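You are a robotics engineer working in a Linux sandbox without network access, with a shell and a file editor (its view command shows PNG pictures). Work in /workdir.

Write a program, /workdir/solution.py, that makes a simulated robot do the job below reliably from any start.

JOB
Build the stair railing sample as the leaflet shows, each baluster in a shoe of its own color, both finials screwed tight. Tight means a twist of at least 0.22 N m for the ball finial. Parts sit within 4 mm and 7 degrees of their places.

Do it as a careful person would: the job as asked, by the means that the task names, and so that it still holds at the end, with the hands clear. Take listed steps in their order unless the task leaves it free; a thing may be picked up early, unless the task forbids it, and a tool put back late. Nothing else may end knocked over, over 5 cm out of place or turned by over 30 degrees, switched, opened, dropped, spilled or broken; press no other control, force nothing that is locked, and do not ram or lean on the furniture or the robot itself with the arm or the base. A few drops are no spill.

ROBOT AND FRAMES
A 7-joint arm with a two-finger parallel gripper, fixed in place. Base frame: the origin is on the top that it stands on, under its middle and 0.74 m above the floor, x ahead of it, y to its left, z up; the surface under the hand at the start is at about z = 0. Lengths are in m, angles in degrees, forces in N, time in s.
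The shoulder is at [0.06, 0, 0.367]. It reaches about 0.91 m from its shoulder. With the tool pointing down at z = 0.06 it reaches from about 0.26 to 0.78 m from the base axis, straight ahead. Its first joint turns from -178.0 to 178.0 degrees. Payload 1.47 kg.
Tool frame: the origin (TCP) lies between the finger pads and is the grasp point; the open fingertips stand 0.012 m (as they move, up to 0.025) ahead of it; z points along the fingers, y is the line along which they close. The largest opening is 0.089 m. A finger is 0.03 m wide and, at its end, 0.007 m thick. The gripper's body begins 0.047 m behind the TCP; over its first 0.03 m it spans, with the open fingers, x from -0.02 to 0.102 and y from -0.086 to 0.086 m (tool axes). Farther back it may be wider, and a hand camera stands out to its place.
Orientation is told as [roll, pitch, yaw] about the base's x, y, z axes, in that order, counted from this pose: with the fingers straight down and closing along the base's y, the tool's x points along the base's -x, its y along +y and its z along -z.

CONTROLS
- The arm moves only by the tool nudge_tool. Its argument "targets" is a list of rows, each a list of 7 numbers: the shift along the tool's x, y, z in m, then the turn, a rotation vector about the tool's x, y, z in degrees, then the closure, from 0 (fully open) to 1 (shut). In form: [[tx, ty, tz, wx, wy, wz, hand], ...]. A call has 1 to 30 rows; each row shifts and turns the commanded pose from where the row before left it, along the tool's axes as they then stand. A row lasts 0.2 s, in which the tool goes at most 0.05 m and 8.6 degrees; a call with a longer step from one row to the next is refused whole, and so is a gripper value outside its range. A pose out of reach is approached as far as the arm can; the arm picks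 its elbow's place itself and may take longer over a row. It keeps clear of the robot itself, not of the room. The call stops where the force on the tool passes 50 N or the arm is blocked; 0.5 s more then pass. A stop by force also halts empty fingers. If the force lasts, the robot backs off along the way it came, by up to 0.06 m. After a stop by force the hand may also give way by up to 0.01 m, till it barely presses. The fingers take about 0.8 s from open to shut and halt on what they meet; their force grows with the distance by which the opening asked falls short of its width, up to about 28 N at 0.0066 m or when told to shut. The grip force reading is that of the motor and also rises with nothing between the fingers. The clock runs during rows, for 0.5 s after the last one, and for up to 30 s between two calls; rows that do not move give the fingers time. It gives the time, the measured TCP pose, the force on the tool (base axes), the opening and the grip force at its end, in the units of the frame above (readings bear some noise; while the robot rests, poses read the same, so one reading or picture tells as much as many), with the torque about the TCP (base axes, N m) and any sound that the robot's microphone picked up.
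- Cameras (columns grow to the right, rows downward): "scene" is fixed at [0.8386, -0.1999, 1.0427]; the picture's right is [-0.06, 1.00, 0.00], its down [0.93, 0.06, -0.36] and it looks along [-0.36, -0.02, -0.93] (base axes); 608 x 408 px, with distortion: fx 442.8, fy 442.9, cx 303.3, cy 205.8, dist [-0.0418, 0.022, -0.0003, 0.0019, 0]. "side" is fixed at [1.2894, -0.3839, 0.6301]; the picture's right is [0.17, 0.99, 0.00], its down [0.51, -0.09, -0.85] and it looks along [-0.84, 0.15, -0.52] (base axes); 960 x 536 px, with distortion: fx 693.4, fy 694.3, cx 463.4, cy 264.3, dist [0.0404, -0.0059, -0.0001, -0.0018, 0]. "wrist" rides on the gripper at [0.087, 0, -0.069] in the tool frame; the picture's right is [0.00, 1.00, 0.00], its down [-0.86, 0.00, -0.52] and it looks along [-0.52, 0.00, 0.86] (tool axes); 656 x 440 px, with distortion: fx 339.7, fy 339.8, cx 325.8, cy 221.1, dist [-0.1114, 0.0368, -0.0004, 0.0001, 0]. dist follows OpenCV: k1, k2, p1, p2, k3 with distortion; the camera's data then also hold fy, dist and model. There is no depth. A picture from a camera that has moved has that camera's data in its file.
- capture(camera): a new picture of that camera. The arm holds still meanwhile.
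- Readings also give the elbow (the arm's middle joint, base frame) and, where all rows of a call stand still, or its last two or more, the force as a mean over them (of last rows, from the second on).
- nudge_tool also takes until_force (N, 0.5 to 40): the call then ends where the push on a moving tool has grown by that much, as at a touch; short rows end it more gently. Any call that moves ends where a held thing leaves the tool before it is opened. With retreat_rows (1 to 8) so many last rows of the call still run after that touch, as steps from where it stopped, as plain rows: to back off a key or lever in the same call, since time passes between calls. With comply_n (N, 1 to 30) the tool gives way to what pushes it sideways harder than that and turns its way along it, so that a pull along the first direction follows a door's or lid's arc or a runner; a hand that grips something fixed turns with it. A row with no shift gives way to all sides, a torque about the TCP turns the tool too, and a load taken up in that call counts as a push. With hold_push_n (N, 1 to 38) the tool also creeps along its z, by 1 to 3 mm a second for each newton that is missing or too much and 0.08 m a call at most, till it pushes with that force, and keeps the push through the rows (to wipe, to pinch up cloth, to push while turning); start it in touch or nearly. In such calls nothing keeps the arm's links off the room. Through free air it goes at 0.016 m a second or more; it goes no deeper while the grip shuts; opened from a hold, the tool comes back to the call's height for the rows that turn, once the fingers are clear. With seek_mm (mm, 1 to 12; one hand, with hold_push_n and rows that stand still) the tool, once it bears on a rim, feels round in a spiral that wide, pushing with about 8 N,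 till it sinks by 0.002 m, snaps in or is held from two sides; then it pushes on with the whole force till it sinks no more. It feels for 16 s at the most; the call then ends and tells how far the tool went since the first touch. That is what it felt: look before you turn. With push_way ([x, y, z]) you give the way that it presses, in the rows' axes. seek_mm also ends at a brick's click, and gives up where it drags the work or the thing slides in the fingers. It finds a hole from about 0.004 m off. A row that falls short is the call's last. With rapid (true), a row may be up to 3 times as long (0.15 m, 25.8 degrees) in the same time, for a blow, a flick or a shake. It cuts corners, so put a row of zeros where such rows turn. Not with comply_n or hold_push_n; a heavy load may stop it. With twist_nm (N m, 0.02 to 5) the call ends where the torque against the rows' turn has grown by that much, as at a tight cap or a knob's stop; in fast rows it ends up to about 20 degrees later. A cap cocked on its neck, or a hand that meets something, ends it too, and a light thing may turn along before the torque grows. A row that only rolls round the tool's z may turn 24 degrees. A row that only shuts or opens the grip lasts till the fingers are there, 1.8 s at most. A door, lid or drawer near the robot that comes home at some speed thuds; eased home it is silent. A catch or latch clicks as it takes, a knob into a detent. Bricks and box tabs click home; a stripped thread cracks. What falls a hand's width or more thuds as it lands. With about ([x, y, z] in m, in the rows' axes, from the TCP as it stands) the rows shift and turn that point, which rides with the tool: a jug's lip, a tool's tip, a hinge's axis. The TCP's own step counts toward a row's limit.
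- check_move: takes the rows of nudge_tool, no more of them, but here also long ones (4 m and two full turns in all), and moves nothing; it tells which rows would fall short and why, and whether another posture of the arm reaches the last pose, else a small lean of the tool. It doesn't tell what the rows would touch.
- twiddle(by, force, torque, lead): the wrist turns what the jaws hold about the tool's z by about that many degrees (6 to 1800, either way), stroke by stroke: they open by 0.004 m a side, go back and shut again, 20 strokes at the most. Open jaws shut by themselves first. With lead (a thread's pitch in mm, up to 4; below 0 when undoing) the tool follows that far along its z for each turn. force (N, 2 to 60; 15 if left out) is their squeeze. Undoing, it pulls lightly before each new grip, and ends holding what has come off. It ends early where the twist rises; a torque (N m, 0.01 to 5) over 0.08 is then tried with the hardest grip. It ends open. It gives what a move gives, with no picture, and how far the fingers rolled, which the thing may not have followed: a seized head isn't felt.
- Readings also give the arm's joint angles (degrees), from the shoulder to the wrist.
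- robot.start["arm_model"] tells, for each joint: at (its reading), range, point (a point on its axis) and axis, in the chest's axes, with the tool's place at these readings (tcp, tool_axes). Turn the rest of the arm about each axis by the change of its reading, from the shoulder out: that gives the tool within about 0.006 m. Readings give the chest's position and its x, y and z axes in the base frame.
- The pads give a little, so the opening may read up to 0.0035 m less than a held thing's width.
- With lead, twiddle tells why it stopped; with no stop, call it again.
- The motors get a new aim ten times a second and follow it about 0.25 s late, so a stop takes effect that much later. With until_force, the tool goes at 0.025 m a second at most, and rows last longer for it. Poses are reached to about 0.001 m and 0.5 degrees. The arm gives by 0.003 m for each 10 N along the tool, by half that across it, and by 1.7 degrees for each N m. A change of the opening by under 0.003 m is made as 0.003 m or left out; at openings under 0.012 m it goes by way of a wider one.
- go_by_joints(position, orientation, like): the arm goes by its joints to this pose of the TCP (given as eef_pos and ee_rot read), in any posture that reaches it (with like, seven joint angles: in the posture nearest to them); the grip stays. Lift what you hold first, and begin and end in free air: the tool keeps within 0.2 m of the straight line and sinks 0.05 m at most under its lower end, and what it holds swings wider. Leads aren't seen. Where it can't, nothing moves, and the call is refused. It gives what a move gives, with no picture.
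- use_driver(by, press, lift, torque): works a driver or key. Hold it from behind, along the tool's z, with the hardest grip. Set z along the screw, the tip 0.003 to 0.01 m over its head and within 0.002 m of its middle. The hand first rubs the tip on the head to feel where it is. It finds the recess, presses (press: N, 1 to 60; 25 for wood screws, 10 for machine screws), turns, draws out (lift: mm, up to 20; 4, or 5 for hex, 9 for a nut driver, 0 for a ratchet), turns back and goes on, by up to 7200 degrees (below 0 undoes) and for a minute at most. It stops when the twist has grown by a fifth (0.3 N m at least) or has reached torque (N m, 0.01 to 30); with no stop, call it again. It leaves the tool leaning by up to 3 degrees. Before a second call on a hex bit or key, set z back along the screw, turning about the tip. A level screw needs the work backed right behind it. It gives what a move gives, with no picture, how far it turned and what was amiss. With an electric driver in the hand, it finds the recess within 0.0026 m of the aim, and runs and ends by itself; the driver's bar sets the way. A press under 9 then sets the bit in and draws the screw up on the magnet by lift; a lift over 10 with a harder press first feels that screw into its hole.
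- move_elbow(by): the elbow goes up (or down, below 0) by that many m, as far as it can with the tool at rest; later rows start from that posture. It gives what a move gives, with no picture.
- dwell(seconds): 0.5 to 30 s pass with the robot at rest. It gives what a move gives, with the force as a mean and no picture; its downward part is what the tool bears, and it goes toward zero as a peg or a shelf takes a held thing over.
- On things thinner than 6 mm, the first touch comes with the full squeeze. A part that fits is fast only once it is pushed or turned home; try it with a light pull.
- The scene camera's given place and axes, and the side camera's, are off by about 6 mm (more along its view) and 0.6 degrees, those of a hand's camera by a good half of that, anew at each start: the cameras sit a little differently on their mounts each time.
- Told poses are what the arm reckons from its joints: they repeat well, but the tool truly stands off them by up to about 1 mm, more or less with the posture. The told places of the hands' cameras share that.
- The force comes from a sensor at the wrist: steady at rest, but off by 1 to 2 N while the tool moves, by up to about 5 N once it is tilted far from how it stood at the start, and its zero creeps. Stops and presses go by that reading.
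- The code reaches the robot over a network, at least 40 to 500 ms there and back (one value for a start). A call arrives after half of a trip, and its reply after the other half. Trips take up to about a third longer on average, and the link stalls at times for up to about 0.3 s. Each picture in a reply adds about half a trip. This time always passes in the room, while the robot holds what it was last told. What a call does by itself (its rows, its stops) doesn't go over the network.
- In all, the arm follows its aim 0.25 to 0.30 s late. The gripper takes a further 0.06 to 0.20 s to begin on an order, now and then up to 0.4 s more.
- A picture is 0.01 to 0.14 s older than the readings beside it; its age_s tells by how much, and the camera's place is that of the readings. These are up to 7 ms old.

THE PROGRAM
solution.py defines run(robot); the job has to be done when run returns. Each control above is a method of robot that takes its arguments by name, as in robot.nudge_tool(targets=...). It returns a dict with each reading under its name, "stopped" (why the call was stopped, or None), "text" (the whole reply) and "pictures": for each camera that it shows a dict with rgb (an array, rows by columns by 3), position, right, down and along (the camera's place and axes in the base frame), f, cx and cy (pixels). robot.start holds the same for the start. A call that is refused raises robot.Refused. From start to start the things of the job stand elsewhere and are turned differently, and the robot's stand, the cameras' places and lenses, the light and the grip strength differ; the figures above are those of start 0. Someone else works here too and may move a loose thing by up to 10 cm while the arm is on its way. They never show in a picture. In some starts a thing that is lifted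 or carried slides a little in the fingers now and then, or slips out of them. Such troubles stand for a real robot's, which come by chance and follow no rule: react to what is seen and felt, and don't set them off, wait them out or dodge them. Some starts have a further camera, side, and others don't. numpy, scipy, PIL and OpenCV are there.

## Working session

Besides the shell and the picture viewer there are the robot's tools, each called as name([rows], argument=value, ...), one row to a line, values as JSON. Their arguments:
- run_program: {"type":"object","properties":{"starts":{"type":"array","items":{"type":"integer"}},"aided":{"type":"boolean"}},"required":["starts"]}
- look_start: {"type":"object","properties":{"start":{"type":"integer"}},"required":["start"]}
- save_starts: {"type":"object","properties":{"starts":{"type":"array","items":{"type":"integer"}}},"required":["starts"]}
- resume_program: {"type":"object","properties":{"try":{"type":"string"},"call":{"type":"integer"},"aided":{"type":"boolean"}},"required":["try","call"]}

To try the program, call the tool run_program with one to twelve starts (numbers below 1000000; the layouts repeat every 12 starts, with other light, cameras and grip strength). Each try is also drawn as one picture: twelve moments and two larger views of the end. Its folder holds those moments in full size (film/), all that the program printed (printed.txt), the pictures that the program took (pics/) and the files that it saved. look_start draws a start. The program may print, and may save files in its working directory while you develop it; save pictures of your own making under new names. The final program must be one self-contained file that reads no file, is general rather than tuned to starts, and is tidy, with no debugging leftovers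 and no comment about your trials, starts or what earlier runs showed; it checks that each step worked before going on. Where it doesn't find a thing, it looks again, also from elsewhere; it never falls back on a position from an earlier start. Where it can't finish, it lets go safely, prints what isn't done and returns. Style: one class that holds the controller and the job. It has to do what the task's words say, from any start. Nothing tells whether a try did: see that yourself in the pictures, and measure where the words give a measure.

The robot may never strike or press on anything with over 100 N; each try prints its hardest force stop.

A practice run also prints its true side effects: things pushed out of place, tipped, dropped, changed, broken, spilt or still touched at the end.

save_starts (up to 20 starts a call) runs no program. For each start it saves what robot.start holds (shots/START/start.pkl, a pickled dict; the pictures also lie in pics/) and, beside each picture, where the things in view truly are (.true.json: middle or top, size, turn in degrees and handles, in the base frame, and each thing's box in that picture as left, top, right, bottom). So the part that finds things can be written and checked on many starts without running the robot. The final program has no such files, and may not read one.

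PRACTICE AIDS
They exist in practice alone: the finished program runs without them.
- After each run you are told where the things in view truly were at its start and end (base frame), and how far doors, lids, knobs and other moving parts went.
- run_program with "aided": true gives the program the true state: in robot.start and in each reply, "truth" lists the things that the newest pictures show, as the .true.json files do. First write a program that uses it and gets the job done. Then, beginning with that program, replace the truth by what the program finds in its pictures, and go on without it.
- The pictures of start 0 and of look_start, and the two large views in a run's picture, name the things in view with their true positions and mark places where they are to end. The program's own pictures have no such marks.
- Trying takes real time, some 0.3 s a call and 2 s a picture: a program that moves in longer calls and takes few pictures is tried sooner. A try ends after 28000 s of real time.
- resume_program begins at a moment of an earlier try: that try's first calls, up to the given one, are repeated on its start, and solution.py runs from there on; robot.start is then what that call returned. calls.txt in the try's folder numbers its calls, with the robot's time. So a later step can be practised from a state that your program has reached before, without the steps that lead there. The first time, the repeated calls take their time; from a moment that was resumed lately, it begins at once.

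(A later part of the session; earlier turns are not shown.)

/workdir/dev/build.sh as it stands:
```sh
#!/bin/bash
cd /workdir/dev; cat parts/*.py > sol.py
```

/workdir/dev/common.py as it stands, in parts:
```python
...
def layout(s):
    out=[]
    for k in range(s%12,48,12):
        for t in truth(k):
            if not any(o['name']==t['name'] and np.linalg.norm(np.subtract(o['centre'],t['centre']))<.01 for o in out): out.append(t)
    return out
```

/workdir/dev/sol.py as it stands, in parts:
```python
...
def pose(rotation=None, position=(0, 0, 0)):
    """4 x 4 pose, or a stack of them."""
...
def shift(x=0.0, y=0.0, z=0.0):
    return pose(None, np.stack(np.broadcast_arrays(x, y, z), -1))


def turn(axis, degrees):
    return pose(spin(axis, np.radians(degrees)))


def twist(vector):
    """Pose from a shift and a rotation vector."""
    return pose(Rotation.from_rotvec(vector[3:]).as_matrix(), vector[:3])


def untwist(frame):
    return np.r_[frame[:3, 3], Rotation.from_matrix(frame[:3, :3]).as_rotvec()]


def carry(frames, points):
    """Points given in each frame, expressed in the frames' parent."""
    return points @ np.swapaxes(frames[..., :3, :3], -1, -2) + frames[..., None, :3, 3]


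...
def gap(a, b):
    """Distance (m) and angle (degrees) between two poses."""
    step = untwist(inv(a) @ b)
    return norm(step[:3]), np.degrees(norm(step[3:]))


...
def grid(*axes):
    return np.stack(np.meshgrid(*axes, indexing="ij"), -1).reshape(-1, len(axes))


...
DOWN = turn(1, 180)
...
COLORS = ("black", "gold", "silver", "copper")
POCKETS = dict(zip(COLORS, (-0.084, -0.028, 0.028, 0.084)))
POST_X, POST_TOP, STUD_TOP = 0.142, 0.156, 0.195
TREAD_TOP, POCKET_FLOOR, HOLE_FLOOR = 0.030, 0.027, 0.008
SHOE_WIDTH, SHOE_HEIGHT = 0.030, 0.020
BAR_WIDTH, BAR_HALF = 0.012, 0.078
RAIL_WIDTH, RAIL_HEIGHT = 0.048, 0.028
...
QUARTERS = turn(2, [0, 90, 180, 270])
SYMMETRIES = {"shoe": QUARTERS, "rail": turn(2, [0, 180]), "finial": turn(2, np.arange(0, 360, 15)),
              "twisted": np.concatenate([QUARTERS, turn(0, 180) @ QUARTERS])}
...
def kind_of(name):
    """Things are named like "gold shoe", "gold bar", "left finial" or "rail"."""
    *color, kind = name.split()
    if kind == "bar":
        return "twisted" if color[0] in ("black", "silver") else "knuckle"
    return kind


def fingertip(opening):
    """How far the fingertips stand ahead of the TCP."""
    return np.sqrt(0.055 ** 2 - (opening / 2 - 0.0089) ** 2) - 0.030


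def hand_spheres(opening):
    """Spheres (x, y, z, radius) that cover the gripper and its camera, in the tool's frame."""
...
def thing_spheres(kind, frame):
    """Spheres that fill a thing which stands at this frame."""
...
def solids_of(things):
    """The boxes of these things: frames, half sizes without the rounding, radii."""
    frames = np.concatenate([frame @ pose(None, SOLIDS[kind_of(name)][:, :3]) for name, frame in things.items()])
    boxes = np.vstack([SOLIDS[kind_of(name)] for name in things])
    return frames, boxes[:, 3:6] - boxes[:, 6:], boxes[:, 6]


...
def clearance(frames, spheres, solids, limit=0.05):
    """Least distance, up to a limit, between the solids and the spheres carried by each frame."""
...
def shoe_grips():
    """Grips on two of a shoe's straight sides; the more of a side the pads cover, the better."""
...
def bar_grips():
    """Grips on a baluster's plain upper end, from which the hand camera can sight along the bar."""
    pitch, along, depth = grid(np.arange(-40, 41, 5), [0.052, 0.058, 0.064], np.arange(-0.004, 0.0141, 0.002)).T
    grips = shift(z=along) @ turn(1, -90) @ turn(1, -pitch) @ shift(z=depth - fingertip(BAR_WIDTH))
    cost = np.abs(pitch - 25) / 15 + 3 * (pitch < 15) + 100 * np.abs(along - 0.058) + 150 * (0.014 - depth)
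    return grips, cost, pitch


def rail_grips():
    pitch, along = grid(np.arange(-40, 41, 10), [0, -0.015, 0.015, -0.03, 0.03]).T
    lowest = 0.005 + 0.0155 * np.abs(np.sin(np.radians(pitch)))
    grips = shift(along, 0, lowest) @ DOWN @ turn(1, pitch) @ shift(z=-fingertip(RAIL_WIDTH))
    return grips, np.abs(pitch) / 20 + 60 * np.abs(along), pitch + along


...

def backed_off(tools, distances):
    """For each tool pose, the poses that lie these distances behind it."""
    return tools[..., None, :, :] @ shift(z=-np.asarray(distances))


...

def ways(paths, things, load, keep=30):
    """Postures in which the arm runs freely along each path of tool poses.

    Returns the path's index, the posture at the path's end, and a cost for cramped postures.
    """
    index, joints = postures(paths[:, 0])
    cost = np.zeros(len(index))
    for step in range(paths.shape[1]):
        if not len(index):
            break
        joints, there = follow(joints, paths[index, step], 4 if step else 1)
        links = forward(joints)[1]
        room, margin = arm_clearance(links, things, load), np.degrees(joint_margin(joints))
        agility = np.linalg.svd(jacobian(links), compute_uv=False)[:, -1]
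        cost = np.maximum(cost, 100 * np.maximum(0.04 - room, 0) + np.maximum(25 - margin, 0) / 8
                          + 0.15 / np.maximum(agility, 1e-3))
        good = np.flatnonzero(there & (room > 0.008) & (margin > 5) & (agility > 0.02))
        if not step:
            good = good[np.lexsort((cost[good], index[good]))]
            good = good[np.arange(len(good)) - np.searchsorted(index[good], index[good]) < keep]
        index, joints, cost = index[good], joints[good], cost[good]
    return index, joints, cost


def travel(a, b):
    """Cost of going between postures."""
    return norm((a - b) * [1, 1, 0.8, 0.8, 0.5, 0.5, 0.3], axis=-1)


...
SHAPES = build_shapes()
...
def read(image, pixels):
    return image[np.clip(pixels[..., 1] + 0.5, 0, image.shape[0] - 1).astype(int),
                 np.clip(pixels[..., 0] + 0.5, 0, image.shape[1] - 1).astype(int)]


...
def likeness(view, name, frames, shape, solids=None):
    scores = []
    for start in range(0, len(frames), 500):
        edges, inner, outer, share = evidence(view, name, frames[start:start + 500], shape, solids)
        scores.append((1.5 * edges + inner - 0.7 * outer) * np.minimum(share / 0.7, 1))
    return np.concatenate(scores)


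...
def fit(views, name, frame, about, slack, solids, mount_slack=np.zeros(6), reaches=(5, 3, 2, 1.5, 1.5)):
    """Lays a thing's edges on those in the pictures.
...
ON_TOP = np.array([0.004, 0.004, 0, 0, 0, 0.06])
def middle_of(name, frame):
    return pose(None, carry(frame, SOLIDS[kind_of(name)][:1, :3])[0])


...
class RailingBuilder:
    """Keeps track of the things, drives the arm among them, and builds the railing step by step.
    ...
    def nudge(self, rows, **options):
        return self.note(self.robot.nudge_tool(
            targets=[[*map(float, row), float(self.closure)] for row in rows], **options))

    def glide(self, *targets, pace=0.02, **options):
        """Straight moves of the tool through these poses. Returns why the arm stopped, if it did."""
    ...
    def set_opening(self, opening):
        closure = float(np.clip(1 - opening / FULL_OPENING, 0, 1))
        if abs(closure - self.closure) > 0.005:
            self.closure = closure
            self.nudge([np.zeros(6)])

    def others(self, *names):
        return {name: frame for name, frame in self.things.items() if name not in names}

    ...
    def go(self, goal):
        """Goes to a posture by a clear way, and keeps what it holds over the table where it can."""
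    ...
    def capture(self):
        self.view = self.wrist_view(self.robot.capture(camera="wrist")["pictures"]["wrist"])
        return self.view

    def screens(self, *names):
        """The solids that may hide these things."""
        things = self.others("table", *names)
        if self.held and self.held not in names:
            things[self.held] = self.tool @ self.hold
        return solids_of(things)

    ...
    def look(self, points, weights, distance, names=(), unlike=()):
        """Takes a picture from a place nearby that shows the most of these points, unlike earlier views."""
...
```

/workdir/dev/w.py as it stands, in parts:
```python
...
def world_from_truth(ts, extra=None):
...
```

View /workdir/out/a.png

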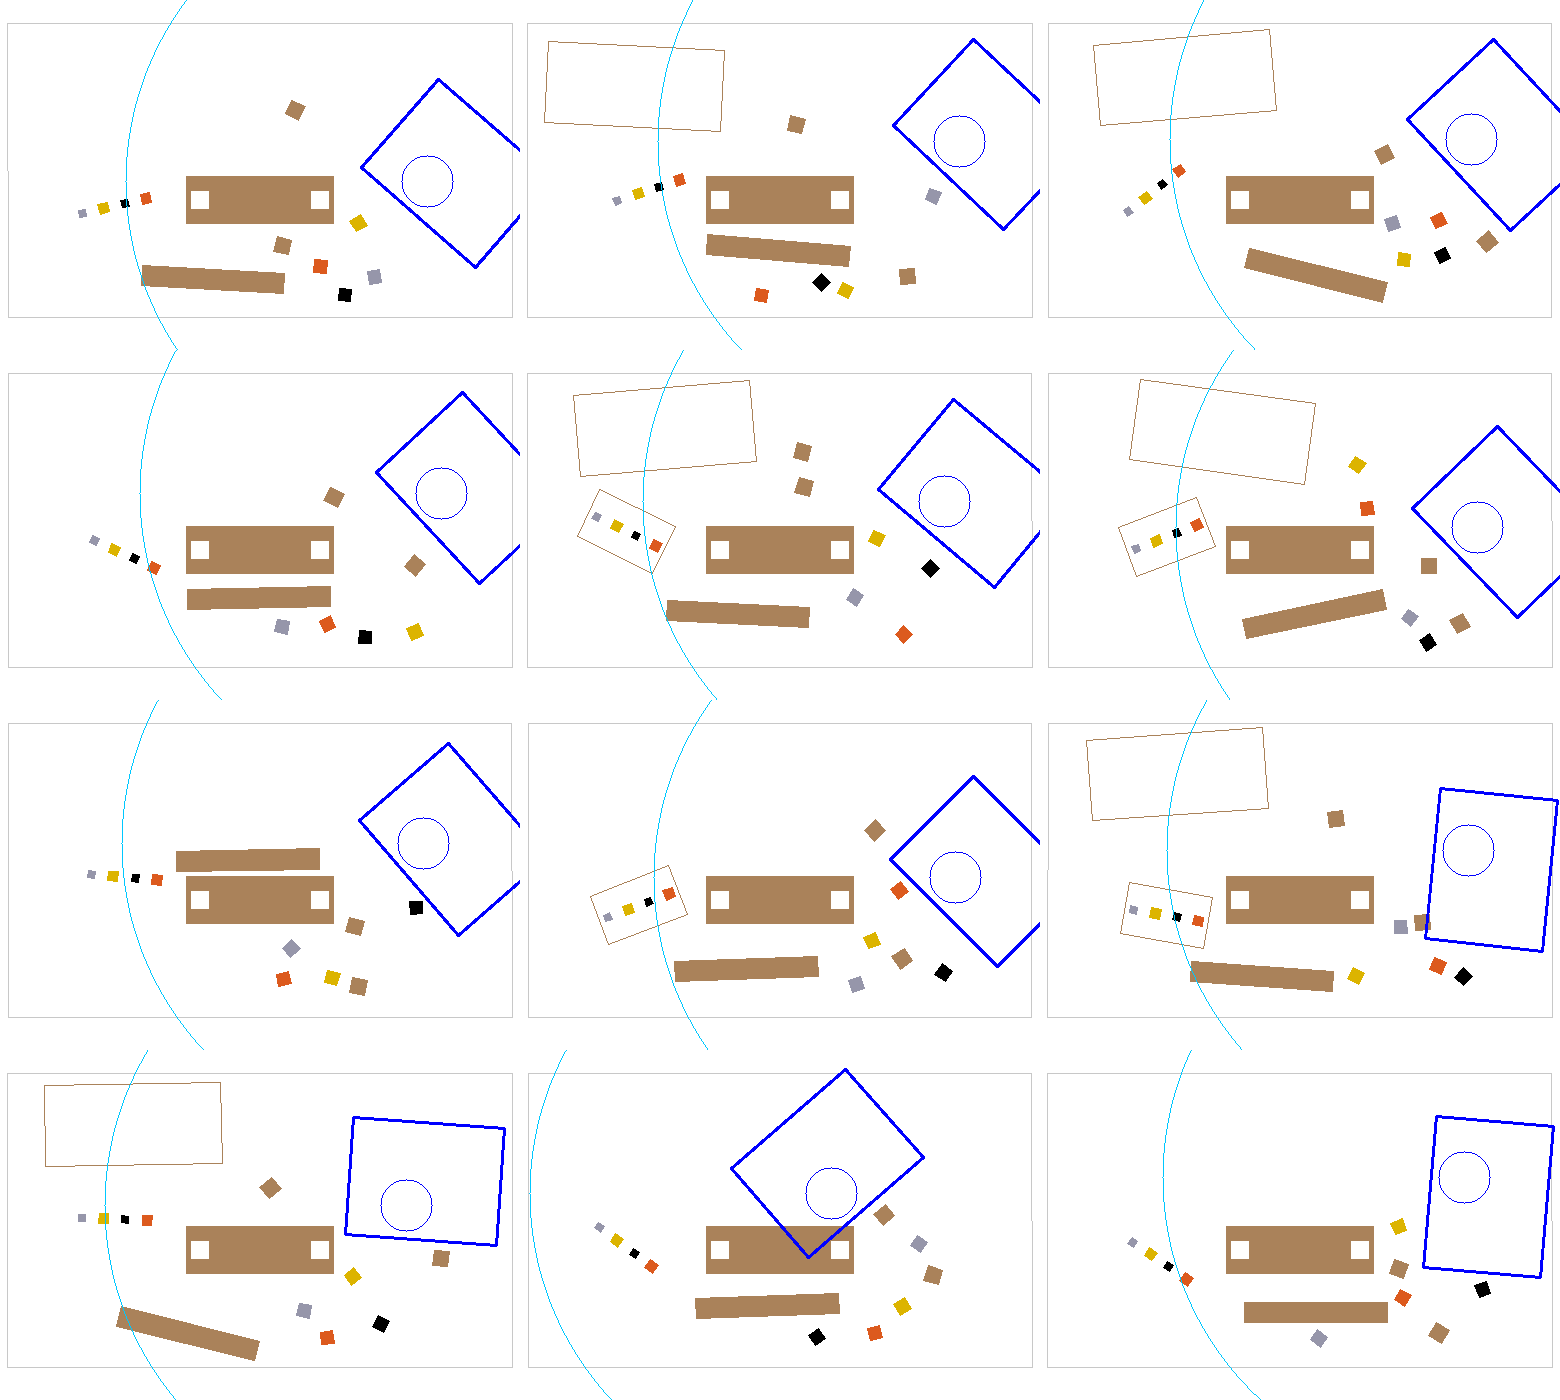

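```bash
cd /workdir/dev; python3 - <<'E'
import re
p='parts/40_plan.py';s=open(p).read()
a=s.index('def backed_off');b=s.index('def ways')
s=s[:a]+'''def rest_grips():
    pitch, along, side = grid(np.arange(-45, 46, 15), np.arange(-0.104, 0.105, 0.026), [-0.055, 0.055]).T
    lowest = 0.003 + 0.0155 * np.abs(np.sin(np.radians(pitch)))
    grips = shift(along, side, lowest) @ DOWN @ turn(1, pitch) @ shift(z=-fingertip(0.014))
    return grips, np.abs(pitch) / 15 + 2 * (np.abs(along) > 0.1), np.arange(len(grips))


# For each kind: its width between the fingers, and how far above its place it is lined up.
WIDTH = {"shoe": SHOE_WIDTH, "twisted": BAR_WIDTH, "knuckle": BAR_WIDTH, "rail": RAIL_WIDTH, "finial": 0.036,
         "rest": 0.014}
RISE = {"shoe": 0.015, "twisted": 0.05, "knuckle": 0.05, "rail": 0.05, "finial": 0.025}
PLAY = 0.016


def backed_off(tools, distances):
    """For each tool pose, the poses that lie these distances behind it."""
    return tools[..., None, :, :] @ shift(z=-np.asarray(distances))


def empty_path(tools):
    """The open hand's way out from a grip."""
    return backed_off(tools, [0, 0.025, 0.05, 0.075])


def loaded_path(tools, rise):
    """The hand's way out from a grip with the thing: up, then back."""
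    return np.concatenate([tools[..., None, :, :], backed_off(shift(z=rise) @ tools, [0, 0.03, 0.06])], -3)


'''+s[b:]
open(p,'w').write(s)
E
cat > parts/70_handle.py <<'E'

    def refit(self, name, frame, slack, about=None):
        """Fits a thing to the latest picture. Returns its likeness and its pose."""
        about, solids = middle_of(name, frame) if about is None else about, self.screens(name)
        frame = fit([self.view], name, frame, about, slack, solids, reaches=(8, 5, 3, 2, 1.5, 1.5))[0]
        return likeness(self.view, name, frame[None], SHAPES[kind_of(name)], solids)[0], frame

    def check_hold(self):
        """Makes sure that the thing is still in the hand, and sees how it sits there."""
        name = self.held
        if self.opening < WIDTH[kind_of(name)] - 0.006:
            raise RuntimeError(f"the {name} slipped out of the fingers")
        self.capture()
        slack = [0.002, 0.0005, 0.002, 0.005, 0.03, 0.005]
        score, frame = self.refit(name, self.tool @ self.hold, slack, self.tool)
        self.trace("hold", score, untwist(inv(self.tool) @ frame @ inv(self.hold)))
        self.hold = inv(self.tool) @ frame

    # ------------------------------------------------------------ taking and putting

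    def rate(self, name, frames, grips, families, rise, taking):
        """The cost of each grip on a thing that stands at each frame, and the posture to come from."""
        kind, things = kind_of(name), self.others(name)
        solids, tools = solids_of(things), frames[:, None] @ grips
        shut, parted = hand_spheres(WIDTH[kind]), hand_spheres(WIDTH[kind] + PLAY)
        room = np.where(tools[..., 2, 2] < 0.05, 0.02, 0)

        def narrow(paths, spheres):
            room[room > 0.0015] = np.minimum(
                room[room > 0.0015], clearance(paths[room > 0.0015], spheres, solids, 0.02).min(1))

        narrow(tools[:, :, None], shut)
        narrow(empty_path(tools), parted)
        narrow(loaded_path(tools, rise)[:, :, 1:], shut)
        narrow(loaded_path(tools, rise)[:, :, 2:] @ inv(grips)[:, None], thing_spheres(kind, np.eye(4)))
        rows, columns = np.nonzero(room > 0.0015)
        costs, postures = np.full(room.shape, np.inf), np.zeros(room.shape + (7,))
        if len(rows):
            _, first, group = np.unique(np.c_[rows, families[columns]], axis=0, return_index=True, return_inverse=True)
            chosen = tools[rows[first], columns[first]]
            legs = empty_path(chosen), loaded_path(chosen, rise)
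            load = np.vstack([shut, thing_spheres(kind, inv(grips[0]))]) if len(grips) == 1 else shut
            index, joints, strain = ways(np.concatenate(legs[::-1] if taking else legs, 1), things, load, 12)
            strain = strain + 0.5 * travel(joints, self.joints)
            order = np.argsort(-strain)
            best, ends = np.full(len(first), np.inf), np.zeros((len(first), 7))
            best[index[order]], ends[index[order]] = strain[order], joints[order]
            costs[rows, columns] = best[group.ravel()] + 0.004 / room[rows, columns]
            postures[rows, columns] = ends[group.ravel()]
        return costs, postures

    def choose_grip(self, name, grips, targets):
        """The cost, the grip and the first posture for bringing a thing to one of the targets."""
        (grips, costs, families), kind = grips, kind_of(name)
        hand = hand_spheres(WIDTH[kind])
        costs = costs + 1e3 * (clearance(grips, hand[hand[:, 3] > 0.01], solids_of({name: np.eye(4)})) < 0.002)
        keep = np.argsort(costs)[:(costs < 1e3).sum()]
        taking, postures = self.rate(name, self.things[name] @ SYMMETRIES[kind], grips[keep], families[keep], 0.015, True)
        good = np.isfinite(taking).any(0)
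        if not good.any():
            return np.inf, None, None
        keep, taking, postures = keep[good], taking[:, good], postures[:, good]
        giving = self.rate(name, targets, grips[keep], families[keep], RISE[kind], False)[0]
        total = taking + giving.min(0) + costs[keep]
        way, grip = np.unravel_index(np.argmin(total), total.shape)
        self.trace("grip", name, total[way, grip], families[keep[grip]], costs[keep[grip]], taking[way, grip])
        return total[way, grip], SYMMETRIES[kind][way] @ grips[keep[grip]], postures[way, grip]

    def settle(self, target):
        """Brings the tool exactly to a pose nearby."""
        for _ in range(4):
            distance, angle = gap(self.tool, target)
            if distance < 0.0002 and angle < 0.08:
                return
            if self.glide(target, pace=0.015):
                raise RuntimeError("the arm was stopped")
        if distance > 0.003:
            raise RuntimeError("the arm fell short")

    def take(self, name, grip, posture):
        """Goes to a thing, sees that it is still there, grips it and lifts it."""
        width = WIDTH[kind_of(name)]
        self.set_opening(width + PLAY)
        self.go(posture)
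        self.glide(self.things[name] @ grip @ shift(z=-0.06))
        self.capture()
        score, frame = self.refit(name, self.things[name], ON_TOP)
        self.trace("seen", score, untwist(inv(self.things[name]) @ frame))
        self.things[name] = frame
        self.settle(frame @ grip @ shift(z=-0.025))
        if self.glide(frame @ grip, pace=0.005, until_force=6):
            raise RuntimeError(f"the hand met something on its way to the {name}")
        self.settle(frame @ grip)
        self.set_opening(0)
        if abs(self.opening - width + 0.002) > 0.005:
            raise RuntimeError(f"the fingers did not close on the {name}")
        self.held, self.hold = name, inv(self.tool) @ self.things.pop(name)
        self.glide(*loaded_path(self.tool, 0.015)[1::2], pace=0.01)
        self.check_hold()

    def bring(self, targets):
        """Carries what is held to just above the best of these targets, and returns that one's index."""
        rise = RISE[kind_of(self.held)]
        costs, postures = self.rate(self.held, targets, inv(self.hold)[None], np.zeros(1), rise, False)
        best = np.argmin(costs)
        if np.isinf(costs[best, 0]):
            raise RuntimeError(f"the {self.held} cannot be put down as it is held")
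        self.go(postures[best, 0])
        self.check_hold()
        self.settle(shift(z=rise) @ targets[best] @ inv(self.hold))
        return best

    def let_go(self):
        name, frame = self.held, self.tool @ self.hold
        self.set_opening(WIDTH[kind_of(name)] + PLAY)
        self.held, self.things[name] = None, frame
        self.glide(self.tool @ shift(z=-0.075), pace=0.01)

    def trace(self, *values):
        pass
E
cat > dbg.py <<'E'
import sys,time,pickle
sys.path.insert(0,'/workdir/dev')
from w import *
import sol
np.set_printoptions(precision=4,suppress=True,linewidth=200)
LOG=open('log.txt','w')
def say(*a):
    print(*[('%.2f'%x if isinstance(x,float) else (x*1000).round(1) if isinstance(x,np.ndarray) else x) for x in a],file=LOG,flush=True)
class Spy:
    """logs every call"""
    def __init__(s,r): s.r=r;s.start=r.start;s.Refused=r.Refused;s.n=0;s.truth=None
    def __getattr__(s,k):
        def f(**a):
            s.n+=1
            try: r=getattr(s.r,k)(**a)
            except Exception as e: say('  #%d %s REFUSED %s'%(s.n,k,e));raise
            if r.get('truth'): s.truth=r['truth']
            o={x:y for x,y in a.items() if x not in('targets','position','orientation','like','camera')}
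            if k!='capture' and k!='check_move':
                say('  #%d %s t%.0f p%s F%s M%s op%.4f %s %s'%(s.n,k[:3],r['time_s'],r['eef_pos'],r['contact_force'],r['moment'],r['opening'],o or '',r.get('stopped') or ''))
                extra=[l for l in r['text'].split('\n') if not l.split(':')[0] in('time_s','eef_pos','ee_rot','contact_force','moment','opening','finger_force','joint angles','elbow','chest position','chest axes')]
                if extra: say('     TEXT',' | '.join(extra)[:500])
            return r
        return f
class Dev(RailingBuilder):
    def __init__(s,robot):
        s.log=[];super().__init__(Spy(robot))
    def wrist_view(s,p):
        s.log.append(dict(p=p,tool=s.tool,opening=s.opening,things=dict(s.things),held=s.held,hold=s.hold,mount=s.mount,cast=s.cast,n=s.robot.n,joints=s.joints,truth=s.robot.truth))
        say('  pic',len(s.log)-1)
        return super().wrist_view(p)
    def trace(s,*a): say('*',*a)
    def dump(s): pickle.dump(s.log,open('log.pkl','wb'))
    def cheat(s,lay):
        W=world_from_truth(layout(lay),1);W['first finial'],W['second finial']=W.pop('left finial'),W.pop('right finial');s.things=W
        T=W['tread'];V=[];pts=carry(T,grid(np.linspace(-.17,.17,12),[-.05,0,.05],[.031]))
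        for k in range(4): V.append(s.look(pts,np.ones(len(pts)),.24,['tread'],V))
        T,M=fit(V,'tread',T,T,ON_TOP,s.screens('tread'),[.004]*3+[.008]*3,(10,7,5,3,2,1.5,1.5));s.things['tread']=T
        s.mount,s.mount_doubt,s.cast=M,.002,np.median([v.cast for v in V],0);s.eye=s.eye@M
    def save_state(s,name): pickle.dump({k:getattr(s,k) for k in('things','placed','held','hold','closure','mount','mount_doubt','cast','eye')},open(f'/workdir/dev/state_{name}.pkl','wb'));say('STATE',name,'at call',s.robot.n)
E
cat > p2.py <<'E'
from w import *
import types,time,sys
from multiprocessing import Pool
def one(s):
    b=RailingBuilder(types.SimpleNamespace(start=load(s)));W=world_from_truth(layout(s),1);W['first finial'],W['second finial']=W.pop('left finial'),W.pop('right finial');b.things=W
    o=[];b.trace=lambda *a:o.append('%s %.1f f%g g%.1f t%.1f'%(a[1][:2]+a[1].split()[-1][:1],*a[2:]));T=W['tread'];t=time.time()
    for c in COLORS:
        P=T@shift(POCKETS[c],0,POCKET_FLOOR);r=b.choose_grip(c+' shoe',shoe_grips(),P@QUARTERS);W[c+' shoe']=P
        if r[1] is None:o.append(c+' shoe none')
    for c in COLORS:
        P=T@shift(POCKETS[c],0,HOLE_FLOOR+BAR_HALF);r=b.choose_grip(c+' bar',bar_grips(),P@QUARTERS);W[c+' bar']=P
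        if r[1] is None:o.append(c+' bar none')
    P=T@shift(z=POST_TOP);r=b.choose_grip('rail',rail_grips(),P@SYMMETRIES['rail']);W['rail']=P
    return '%d (%.0fs) '%(s,time.time()-t)+' | '.join(o)
for r in Pool(2).imap(one,range(12)): print(r,flush=True)
E
sh build.sh; OMP_NUM_THREADS=1 timeout 500 python3 p2.py
```

```text
0 (4s) bls 10.3 f-16 g3.2 t3.2 | gos 11.2 f-8 g3.0 t4.8 | sis 10.3 f0 g2.3 t4.6 | cos 10.3 f-16 g3.2 t3.1 | blb 15.9 f15 g2.8 t9.6 | gold bar none | silver bar none | cob 10.0 f25 g2.4 t4.8 | rar 6.6 f0 g0.0 t4.1
1 (3s) bls 10.6 f-8 g3.1 t3.5 | gos 9.0 f0 g2.3 t3.2 | sis 11.7 f-16 g3.2 t4.8 | cos 11.0 f-8 g3.1 t3.6 | blb inf f15 g2.5 tinf | gold bar none | silver bar none | cob 14.0 f35 g4.0 t6.7 | rar 6.4 f0 g0.0 t3.5
2 (4s) bls 11.5 f-16 g3.2 t3.7 | gos 9.7 f0 g2.3 t3.7 | sis 10.8 f0 g2.3 t4.3 | cos 11.4 f-16 g3.2 t4.4 | blb 11.5 f40 g3.4 t4.8 | gold bar none | silver bar none | cob 10.4 f20 g2.4 t4.5 | rar 6.3 f0 g0.0 t3.5
3 (4s) bls 11.0 f-16 g3.2 t3.2 | gos 9.8 f0 g2.3 t3.7 | sis 9.4 f0 g2.3 t3.2 | cos 10.5 f-16 g3.2 t3.3 | blb 13.3 f20 g2.4 t4.9 | gold bar none | silver bar none | cob 14.9 f5 g6.1 t4.9 | rar 6.6 f0 g0.0 t3.6
4 (3s) bls 12.6 f-16 g3.2 t4.8 | gos 12.2 f8 g3.1 t5.5 | sis 10.1 f0 g2.3 t3.6 | cos 10.3 f-16 g3.2 t3.4 | blb 17.9 f5 g6.7 t5.5 | gold bar none | silver bar none | cob 11.1 f15 g3.7 t4.0 | rar 6.7 f0 g0.0 t3.5
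5 (4s) bls 11.1 f-16 g3.2 t3.4 | gos 9.8 f0 g2.3 t3.9 | sis 10.5 f0 g2.3 t4.2 | cos 10.6 f-16 g3.2 t3.6 | blb 10.5 f25 g2.4 t4.7 | gold bar none | silver bar none | cob 14.5 f0 g6.5 t4.5 | rar 6.5 f-10 g0.5 t3.3
6 (3s) bls inf f24 g2.6 tinf | gos 8.8 f0 g2.3 t2.9 | sis 9.0 f0 g2.3 t2.9 | cos 10.0 f-16 g3.2 t3.0 | blb 22.6 f5 g6.4 t7.9 | gold bar none | silver bar none | cob 11.3 f15 g2.8 t5.5
7 (4s) bls 11.3 f-16 g3.2 t3.9 | gos 10.4 f0 g2.3 t4.3 | sis 9.5 f0 g2.3 t3.4 | cos 13.1 f-16 g3.2 t5.8 | blb 12.7 f25 g2.4 t6.5 | gold bar none | silver bar none | cob 10.0 f25 g2.4 t4.3 | rar 6.6 f0 g0.0 t3.8
8 (3s) bls 11.8 f-8 g3.1 t4.4 | gos 10.0 f8 g3.0 t3.4 | sis 11.4 f0 g2.3 t5.0 | cos 11.1 f-16 g3.2 t3.7 | blb 11.5 f25 g2.4 t4.8 | gold bar none | silver bar none | cob 10.2 f25 g2.1 t4.6 | rar 6.7 f0 g0.0 t4.0
9 (4s) bls 11.4 f-16 g3.2 t3.6 | gos 12.0 f-8 g3.0 t4.7 | sis 10.5 f0 g2.3 t3.6 | cos 11.0 f-16 g3.2 t3.2 | blb 11.8 f15 g2.8 t5.5 | gold bar none | silver bar none | cob 10.1 f25 g2.4 t4.4 | rar 6.4 f0 g0.0 t3.7
10 (5s) bls 13.8 f-8 g3.1 t3.7 | gos 11.5 f-16 g3.2 t3.4 | sis inf f0 g0.7 t6.1 | cos inf f0 g0.7 t4.7 | blb 9.4 f25 g2.4 t3.7 | gob 10.3 f15 g2.8 t4.2 | sib 10.7 f15 g2.8 t4.7 | cob 9.8 f25 g2.4 t3.9 | rar 8.7 f-10 g0.5 t4.1
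11 (4s) bls 12.0 f-16 g3.2 t3.8 | gos 12.6 f0 g2.8 t6.2 | sis 9.7 f0 g2.3 t3.2 | cos 10.3 f-16 g3.2 t3.3 | blb 11.3 f35 g3.1 t4.0 | gob 10.6 f25 g2.1 t4.6 | silver bar none | cob 11.7 f15 g3.4 t4.5 | rar 6.2 f0 g0.0 t3.4
```

```bash
cd /workdir/dev; cat > ../solution.py <<'E'
import sys;sys.path.insert(0,'/workdir/dev')
from dbg import *
def tr(b,key):
    return [(t['centre'],t['yaw'],t.get('tilt')) for t in b.robot.truth or [] if all(k in t['name'] for k in key.split())]
def run(robot):
    b=Dev(robot)
    try:
        b.cheat(2);b.save_state('a')
        for c in COLORS:
            n=c+' shoe';loc=shift(POCKETS[c],0,POCKET_FLOOR)@QUARTERS
            _,g,q=b.choose_grip(n,shoe_grips(),b.things['tread']@loc);b.take(n,g,q)
            k=b.bring(b.things['tread']@loc);b.check_hold();T0=b.things['tread']
            sc,T=b.refit('tread',T0,[.003,.003,.001,.003,.003,.02]);say('tread',sc,untwist(inv(T0)@T))
            goal=T@loc[k]@inv(b.hold)
            b.settle(shift(z=.006)@goal);b.glide(shift(z=-.003)@goal,pace=.002,until_force=4)
            say('short',untwist(inv(T@loc[k])@b.tool@b.hold));b.glide(b.tool)
            b.let_go();b.capture();sc,F=b.refit(n,b.things[n],[.002,.002,.002,.05,.05,.05]);say('after',sc,untwist(inv(T@loc[k])@F),tr(b,n))
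            b.things[n]=T0@loc[k]
        b.save_state('b')
    finally: b.dump()
E
```

```text
(no output)
```

run_program(starts=[2], aided=true)

```text
start 2: the program crashed; ended at 58 s after 37 calls; force stops 0; side effects: shoe is still touched; picture: runs/011_start2/film.png
truly, at the start (base frame, m): black baluster shoe middle [0.299, 0.154, 0.01], turned -21.0 degrees; black twisted baluster middle [0.671, -0.425, 0.018], turned 175.0 degrees; gold baluster shoe middle [0.373, 0.099, 0.01], turned -49.0 degrees; gold knuckle baluster middle [0.723, -0.429, 0.018], turned 175.0 degrees; silver baluster shoe middle [0.334, 0.017, 0.01], turned -114.0 degrees; silver twisted baluster middle [0.775, -0.433, 0.018], turned 175.0 degrees; copper baluster shoe middle [0.249, 0.087, 0.01], turned 72.0 degrees; copper knuckle baluster middle [0.62, -0.421, 0.018], turned 175.0 degrees; oak handrail middle [0.551, -0.017, 0.014], turned -57.0 degrees; ball finial middle [0.198, 0.203, 0.018], turned 89.0 degrees; ball finial middle [0.236, -0.116, 0.018], turned 75.0 degrees; stair tread middle [0.457, -0.174, 0.098], turned 137.0 degrees
truly, at the end (base frame, m): black baluster shoe middle [0.421, 0.061, 0.182], turned -83.0 degrees; black twisted baluster middle [0.671, -0.425, 0.018], turned 175.0 degrees; gold baluster shoe middle [0.373, 0.099, 0.01], turned -49.0 degrees; gold knuckle baluster middle [0.723, -0.429, 0.018], turned 175.0 degrees; silver baluster shoe middle [0.334, 0.017, 0.01], turned -114.0 degrees; silver twisted baluster middle [0.775, -0.433, 0.018], turned 175.0 degrees; copper baluster shoe middle [0.249, 0.087, 0.01], turned 72.0 degrees; copper knuckle baluster middle [0.62, -0.421, 0.018], turned 175.0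 degrees; oak handrail middle [0.551, -0.017, 0.014], turned -57.0 degrees; ball finial middle [0.198, 0.203, 0.018], turned 89.0 degrees; ball finial middle [0.236, -0.116, 0.018], turned 75.0 degrees; stair tread middle [0.457, -0.174, 0.098], turned 137.0 degrees
Traceback (most recent call last):
  File "solution.py", line 12, in run
    k=b.bring(b.things['tread']@loc);b.check_hold();T0=b.things['tread']
  File "/workdir/dev/sol.py", line 1077, in bring
    self.go(postures[best, 0])
    ~~~~~~~^^^^^^^^^^^^^^^^^^^
  File "/workdir/dev/sol.py", line 890, in go
    stopped = self.note(self.robot.go_by_joints(
                        ~~~~~~~~~~~~~~~~~~~~~~~^
  File "/workdir/dev/dbg.py", line 15, in f
    try: r=getattr(s.r,k)(**a)
           ~~~~~~~~~~~~~~^^^^^
Refused: it found no way there; nothing moved
```

```bash
cd /workdir; cat runs/011_start2/log.txt | cut -c1-220; tail -3 runs/011_start2/calls.txt | cut -c1-400
```

```text
  pic 0
  #1 go_ t2 p[0.5214, -0.1339, 0.1935] F[-0.6, 0.6, -0.1] M[-0.07, -0.07, 0.05] op0.0888  
  #2 nud t3 p[0.5212, -0.1342, 0.1938] F[-0.4, 0.5, -0.3] M[-0.07, -0.04, 0.05] op0.0888  
     TEXT mean force: [-0.51, 0.48, -0.14] | joints allow a turn about the tool's z of: [30.0, -340.0]
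  pic 1
  #4 go_ t6 p[0.4797, -0.1475, 0.1797] F[-0.7, 0.4, -0.4] M[-0.05, -0.08, 0.04] op0.0888  
  #5 go_ t8 p[0.4511, -0.1637, 0.1747] F[-0.2, 0.3, -0.1] M[-0.03, -0.03, 0.01] op0.0888  
  #6 go_ t10 p[0.4306, -0.1888, 0.1772] F[0.1, 0.0, 0.0] M[0.0, 0.0, 0.01] op0.0888  
  #7 go_ t12 p[0.4078, -0.225, 0.1829] F[0.1, -0.1, 0.5] M[-0.01, 0.02, 0.01] op0.0888  
  #8 nud t13 p[0.408, -0.2249, 0.1828] F[0.2, -0.1, 0.5] M[-0.01, 0.03, 0.02] op0.0888  
     TEXT mean force: [0.18, -0.17, 0.45] | joints allow a turn about the tool's z of: [290.0, -60.0]
  pic 2
  #10 go_ t16 p[0.4399, -0.1653, 0.172] F[-0.4, 0.2, 0.0] M[-0.04, -0.06, 0.01] op0.0888  
  #11 go_ t19 p[0.5303, -0.0838, 0.2015] F[-0.6, 0.1, -0.3] M[-0.04, -0.07, 0.05] op0.0888  
  #12 nud t20 p[0.5302, -0.0841, 0.2014] F[-0.6, 0.2, -0.2] M[-0.05, -0.07, 0.05] op0.0888  
     TEXT mean force: [-0.67, 0.05, -0.11] | joints allow a turn about the tool's z of: [100.0, -250.0]
  pic 3
  #14 go_ t23 p[0.3007, -0.2521, 0.1678] F[0.0, -0.4, 0.3] M[0.0, 0.0, 0.02] op0.0888  
  #15 nud t24 p[0.3008, -0.2521, 0.1678] F[0.0, -0.5, 0.3] M[0.03, -0.01, 0.02] op0.0888  
     TEXT mean force: [-0.1, -0.47, 0.37] | joints allow a turn about the tool's z of: [60.0, -310.0]
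  pic 4
STATE a at call 16
* grip black shoe 11.25 -16.00 3.18 3.78
  #17 nud t26 p[0.3008, -0.252, 0.1678] F[-0.1, -0.4, 0.5] M[0.0, -0.01, 0.01] op0.0461  
     TEXT mean force: [-0.11, -0.48, 0.37] | joints allow a turn about the tool's z of: [60.0, -310.0]
  #18 go_ t34 p[0.4164, 0.0196, 0.2945] F[-0.4, -0.3, -0.2] M[0.05, -0.05, -0.05] op0.0461  
  #19 go_ t36 p[0.4043, 0.1658, 0.1176] F[-0.2, 0.2, -0.2] M[-0.02, -0.03, 0.01] op0.0461  
  #20 go_ t38 p[0.3243, 0.1438, 0.1016] F[-0.1, 0.2, 0.1] M[-0.02, -0.02, 0.0] op0.0461  
  #21 nud t39 p[0.3243, 0.1438, 0.1016] F[-0.2, 0.2, 0.0] M[-0.02, -0.04, 0.01] op0.0461  
     TEXT mean force: [-0.19, 0.19, -0.04] | joints allow a turn about the tool's z of: [140.0, -270.0]
  #22 nud t40 p[0.3148, 0.1483, 0.092] F[-0.2, 0.3, 0.0] M[-0.03, -0.03, 0.01] op0.0461  
     TEXT joints allow a turn about the tool's z of: [80.0, -270.0]
  pic 5
* seen 1.30 [ 0.1 -0.4  0.   0.   0.   0.5]
  #24 nud t42 p[0.3038, 0.151, 0.0579] F[-0.2, 0.4, 0.0] M[-0.05, -0.03, 0.02] op0.0461  
     TEXT joints allow a turn about the tool's z of: [80.0, -270.0]
  #25 nud t43 p[0.3055, 0.1514, 0.0581] F[-0.2, 0.2, 0.2] M[-0.03, -0.04, 0.01] op0.0461  
     TEXT joints allow a turn about the tool's z of: [80.0, -270.0]
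  #26 nud t44 p[0.3054, 0.1514, 0.0581] F[-0.2, 0.2, 0.2] M[-0.03, -0.05, 0.01] op0.0461  
     TEXT joints allow a turn about the tool's z of: [80.0, -270.0]
  #27 nud t46 p[0.3056, 0.1513, 0.0581] F[-0.4, 0.1, 0.2] M[-0.01, -0.07, 0.0] op0.0461  
     TEXT joints allow a turn about the tool's z of: [80.0, -270.0]
  #28 nud t47 p[0.2975, 0.1542, 0.0342] F[-0.3, 0.0, 0.0] M[0.01, -0.04, 0.0] op0.0461 {'until_force': 6} 
     TEXT joints allow a turn about the tool's z of: [80.0, -270.0]
  #29 nud t48 p[0.2995, 0.1535, 0.0343] F[-0.2, 0.2, 0.2] M[-0.03, -0.04, 0.01] op0.0461  
     TEXT joints allow a turn about the tool's z of: [80.0, -270.0]
  #30 nud t50 p[0.2979, 0.1533, 0.034] F[-0.3, 0.2, -0.1] M[-0.02, -0.03, 0.01] op0.0461  
     TEXT joints allow a turn about the tool's z of: [80.0, -270.0]
  #31 nud t51 p[0.2988, 0.154, 0.0341] F[-0.3, 0.2, -0.1] M[-0.02, -0.05, 0.0] op0.0461  
     TEXT joints allow a turn about the tool's z of: [80.0, -270.0]
  #32 nud t52 p[0.2988, 0.1539, 0.0341] F[-0.1, 0.2, -0.1] M[-0.02, -0.02, 0.0] op0.0461  
     TEXT joints allow a turn about the tool's z of: [80.0, -270.0]
  #33 nud t53 p[0.2987, 0.1537, 0.0341] F[-0.4, 0.0, 0.2] M[-0.02, -0.04, 0.0] op0.0300  
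     TEXT mean force: [-0.29, 0.03, 0.12] | joints allow a turn about the tool's z of: [80.0, -270.0]
  #34 nud t56 p[0.3137, 0.148, 0.1072] F[-0.5, 0.1, -0.5] M[-0.01, -0.07, -0.01] op0.0300  
     TEXT joints allow a turn about the tool's z of: [80.0, -270.0]
  pic 6
* hold 1.07 [ -0.7   0.1   1.6  -0.3 -18.5   0.3]
  #36 go_ t58 p[0.4277, 0.0621, 0.2055] F[-0.3, 0.2, -0.7] M[-0.01, -0.03, 0.0] op0.0300  
  #37 go_by_joints REFUSED it found no way there; nothing moved
34 55.7 s nudge_tool
35 55.9 s capture
36 58.3 s go_by_joints
```

```bash
cd /workdir/dev; python3 - <<'E'
s=open('dbg.py').read()
s=s.replace("say('  #%d %s REFUSED %s'%(s.n,k,e));raise","say('  #%d %s REFUSED %s'%(s.n,k,e),{x:np.round(y,3).tolist() for x,y in a.items() if x!='targets'},'from',s.last['joint angles']);raise")
s=s.replace("s.truth=None\n","s.truth=None;s.last=r.start\n",1)
s=s.replace("            if k!='capture' and k!='check_move':\n","            if k!='capture' and k!='check_move':\n                s.last=r\n")
s=s.replace("""p%s F%s M%s op%.4f %s %s'%(s.n,k[:3],r['time_s'],r['eef_pos'],""","""p%s r%s F%s M%s op%.4f %s %s'%(s.n,k[:3],r['time_s'],r['eef_pos'],r['ee_rot'],""")
s=s.replace("'chest position','chest axes')","'chest position','chest axes','mean force',\"joints allow a turn about the tool's z of\")")
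s=s.replace("                if extra:","                if k=='go_by_joints' and np.abs(np.subtract(a['like'],r['joint angles'])).max()>3: extra.append('POSTURE OFF %s'%np.subtract(r['joint angles'],a['like']).round(0))\n                if extra:")
s+='''    def load_state(s,name):
        for k,v in pickle.load(open(f'/workdir/dev/state_{name}.pkl','rb')).items(): setattr(s,k,v)
'''
s=s.replace("        s.log=[];super().__init__(Spy(robot))","        if 'wrist' not in robot.start.get('pictures',{}): robot.start['pictures']=robot.capture(camera='wrist')['pictures']\n        s.log=[];super().__init__(Spy(robot))")
open('dbg.py','w').write(s)
E
cat > ../solution.py <<'E'
import sys;sys.path.insert(0,'/workdir/dev')
from dbg import *
def run(robot):
    b=Dev(robot);b.load_state('a')
    try:
        n='black shoe';loc=shift(POCKETS['black'],0,POCKET_FLOOR)@QUARTERS
        _,g,q=b.choose_grip(n,shoe_grips(),b.things['tread']@loc);b.set_opening(.046);b.go(q)
        Z=np.zeros(6)
        for k in range(2): b.nudge([Z])
        T0=b.tool;A=T0
        def rep(A): print(b.reply['time_s'],(untwist(inv(A)@b.tool)*[1e3,1e3,1e3,57.3,57.3,57.3]).round(1),b.reply['joint angles'])
        for row,n in (([0,0,.0125,0,0,0],2),([0,0,.005,0,0,0],4),([.001,0,0,0,0,0],1),([0,.0005,0,0,0,0],1),([0,0,0,0,0,.3],1),([0,0,-.015,0,0,0],4),([0,0,.002,0,0,0],10)):
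            b.nudge([row]*n);print('move',row,n)
            for k in range(n): A=A@twist(np.multiply(row,[1,1,1,*[np.pi/180]*3]))
            rep(A)
            for k in range(2): b.nudge([Z]);rep(A)
        b.take('black shoe',g,q)
        b.bring(b.things['tread']@loc)
    except Exception as e: print(e)
    finally: b.dump()
E
```

```text
(no output)
```

resume_program(try="011_start2", call=15)

```text
start 2: the program ran to its end; ended at 97 s after 53 calls; force stops 0; side effects: shoe is still touched; picture: runs/012_start2/film.png
truly, at the start (base frame, m): black baluster shoe middle [0.299, 0.154, 0.01], turned -21.0 degrees; black twisted baluster middle [0.671, -0.425, 0.018], turned 175.0 degrees; gold baluster shoe middle [0.373, 0.099, 0.01], turned -49.0 degrees; gold knuckle baluster middle [0.723, -0.429, 0.018], turned 175.0 degrees; silver baluster shoe middle [0.334, 0.017, 0.01], turned -114.0 degrees; silver twisted baluster middle [0.775, -0.433, 0.018], turned 175.0 degrees; copper baluster shoe middle [0.249, 0.087, 0.01], turned 72.0 degrees; copper knuckle baluster middle [0.62, -0.421, 0.018], turned 175.0 degrees; oak handrail middle [0.551, -0.017, 0.014], turned -57.0 degrees; ball finial middle [0.198, 0.203, 0.018], turned 89.0 degrees; ball finial middle [0.236, -0.116, 0.018], turned 75.0 degrees; stair tread middle [0.457, -0.174, 0.098], turned 137.0 degrees
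truly, at the end (base frame, m): black baluster shoe middle [0.517, -0.229, 0.054], turned 138.0 degrees; black twisted baluster middle [0.671, -0.425, 0.018], turned 175.0 degrees; gold baluster shoe middle [0.373, 0.099, 0.01], turned -49.0 degrees; gold knuckle baluster middle [0.723, -0.429, 0.018], turned 175.0 degrees; silver baluster shoe middle [0.334, 0.017, 0.01], turned -114.0 degrees; silver twisted baluster middle [0.775, -0.433, 0.018], turned 175.0 degrees; copper baluster shoe middle [0.249, 0.087, 0.01], turned 72.0 degrees; copper knuckle baluster middle [0.62, -0.421, 0.018], turned 175.0 degrees; oak handrail middle [0.551, -0.017, 0.014], turned -57.0 degrees; ball finial middle [0.198, 0.203, 0.018], turned 89.0 degrees; ball finial middle [0.236, -0.116, 0.018], turned 75.0 degrees; stair tread middle [0.457, -0.174, 0.098], turned 137.0 degrees; baluster rest middle [0.697, -0.427, 0.006], turned 175.0 degrees; railing leaflet middle [0.459, -0.574, 0.133], turned 142.0 degrees
move [0, 0, 0.0125, 0, 0, 0] 2
45.4 [-0.4 -0.4 -0.6  0.  -0.   0. ] [-70.0, 83.5, 78.9, 146.7, -79.2, 76.9, 94.0]
46.3 [-0.3 -0.2 -0.9  0.  -0.   0. ] [-70.1, 83.5, 78.9, 146.7, -79.2, 76.9, 94.0]
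47.2 [-0.3 -0.2 -0.8  0.  -0.   0. ] [-70.1, 83.5, 78.9, 146.7, -79.2, 76.9, 94.0]
move [0, 0, 0.005, 0, 0, 0] 4
48.7 [-0.2  0.1 -0.6  0.1 -0.1 -0. ] [-69.5, 84.7, 75.3, 146.8, -82.8, 75.7, 94.7]
49.6 [ 0.   0.  -0.5  0.  -0.   0. ] [-69.4, 84.7, 75.3, 146.7, -82.9, 75.7, 94.7]
50.5 [-0.1  0.1 -0.5  0.  -0.   0. ] [-69.4, 84.7, 75.3, 146.7, -82.9, 75.7, 94.7]
move [0.001, 0, 0, 0, 0, 0] 1
51.4 [ 0.2  0.5  0.3  0.  -0.   0. ] [-69.5, 84.7, 75.1, 146.6, -83.0, 75.6, 94.5]
52.3 [ 0.1  0.5  0.2  0.  -0.   0. ] [-69.5, 84.7, 75.1, 146.6, -83.0, 75.6, 94.5]
53.2 [ 0.1  0.5  0.2  0.  -0.   0. ] [-69.5, 84.7, 75.1, 146.6, -83.0, 75.6, 94.5]
move [0, 0.0005, 0, 0, 0, 0] 1
54.1 [ 0.1 -0.   0.2  0.  -0.   0. ] [-69.5, 84.7, 75.1, 146.6, -83.0, 75.6, 94.5]
55.0 [ 0.1 -0.   0.2  0.  -0.   0. ] [-69.5, 84.7, 75.1, 146.6, -83.0, 75.6, 94.5]
55.9 [ 0.1 -0.   0.2  0.  -0.   0. ] [-69.5, 84.7, 75.1, 146.6, -83.0, 75.6, 94.5]
move [0, 0, 0, 0, 0, 0.3] 1
56.8 [ 0.1  0.1  0.2  0.1 -0.   0.2] [-69.6, 84.7, 75.1, 146.7, -83.0, 75.5, 94.9]
57.7 [ 0.1  0.1  0.2  0.1 -0.   0.2] [-69.6, 84.7, 75.1, 146.7, -83.0, 75.5, 94.9]
58.5 [ 0.1  0.1  0.2  0.1 -0.   0.2] [-69.6, 84.7, 75.1, 146.7, -83.0, 75.5, 94.9]
move [0, 0, -0.015, 0, 0, 0] 4
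60.0 [-0.3  0.  -0.9  0.2 -0.   0.2] [-71.7, 82.7, 86.1, 146.0, -72.8, 80.6, 92.9]
60.9 [-0.2  0.2 -0.4  0.1 -0.   0.2] [-71.6, 82.7, 86.0, 146.0, -72.8, 80.6, 92.9]
61.8 [-0.3  0.2 -0.4  0.1 -0.   0.2] [-71.6, 82.7, 86.0, 146.0, -72.8, 80.6, 92.9]
move [0, 0, 0.002, 0, 0, 0] 10
64.5 [-0.7  0.4 -0.2  0.1 -0.   0.2] [-71.1, 82.9, 82.4, 146.6, -75.9, 78.5, 93.5]
65.4 [-0.5  0.4 -0.4  0.1 -0.   0.2] [-71.1, 82.9, 82.4, 146.6, -75.9, 78.5, 93.5]
66.3 [-0.5  0.4 -0.4  0.1 -0.   0.2] [-71.1, 82.9, 82.4, 146.6, -75.9, 78.5, 93.5]
```

```bash
cd /workdir; grep -n -E "go_|REFUSED|TEXT|\*" runs/012_start2/log.txt | cut -c1-200; tail -8 runs/012_start2/log.txt | cut -c1-200
```

```text
2:* grip black shoe 11.25 -16.00 3.18 3.78
4:  #2 go_ t38 p[0.4714, 0.0591, 0.2604] r[33.1, -19.3, 80.8] F[-0.1, 0.2, -0.3] M[0.0, -0.01, 0.0] op0.0461  
5:  #3 go_ t39 p[0.3386, 0.189, 0.1685] r[49.4, -9.8, 83.2] F[-0.6, 0.3, -0.3] M[-0.01, -0.03, 0.02] op0.0461  
6:  #4 go_ t42 p[0.3247, 0.1443, 0.1019] r[0.0, -16.2, 159.2] F[-0.5, 0.2, -0.1] M[-0.03, -0.08, 0.0] op0.0461  
31:  #29 go_ t67 p[0.3247, 0.1442, 0.1023] r[0.1, -16.2, 159.1] F[-0.5, 0.3, 0.1] M[-0.04, -0.07, 0.01] op0.0461  
35:* seen 1.30 [ 0.4 -0.5  0.   0.   0.  -1.3]
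48:* hold 1.04 [-1.6  0.7  1.8 -0.9 -6.1  0.4]
49:  #45 go_ t88 p[0.4393, 0.0019, 0.0871] r[-3.7, 1.1, -124.4] F[-0.1, 0.0, -0.2] M[0.0, -0.01, 0.0] op0.0300  
50:  #46 go_ t91 p[0.5061, -0.2184, 0.1358] r[-0.3, -15.7, -42.9] F[-0.4, 0.1, -0.2] M[-0.01, -0.04, 0.0] op0.0300  
53:* hold 1.07 [-0.3  0.2  0.5 -0.5 -2.4  0.4]
  #46 go_ t91 p[0.5061, -0.2184, 0.1358] r[-0.3, -15.7, -42.9] F[-0.4, 0.1, -0.2] M[-0.01, -0.04, 0.0] op0.0300  
  #47 nud t92 p[0.5061, -0.2183, 0.1356] r[-0.3, -15.7, -42.4] F[-0.2, 0.0, -0.2] M[0.0, -0.02, 0.0] op0.0300  
  pic 3
* hold 1.07 [-0.3  0.2  0.5 -0.5 -2.4  0.4]
  #49 nud t94 p[0.518, -0.229, 0.0772] r[0.2, -15.6, -43.0] F[-0.3, -0.1, 0.0] M[0.02, -0.03, 0.01] op0.0300  
  #50 nud t95 p[0.5174, -0.2298, 0.0786] r[-0.3, -15.6, -42.4] F[0.0, -0.4, -0.2] M[0.05, 0.01, 0.01] op0.0300  
  #51 nud t96 p[0.5176, -0.2297, 0.0784] r[0.2, -15.6, -43.1] F[0.0, -0.1, -0.3] M[0.01, 0.01, 0.01] op0.0300  
  #52 nud t97 p[0.5178, -0.2297, 0.0782] r[-0.3, -15.7, -42.4] F[-0.3, -0.2, 0.0] M[0.04, -0.03, 0.01] op0.0300  
```

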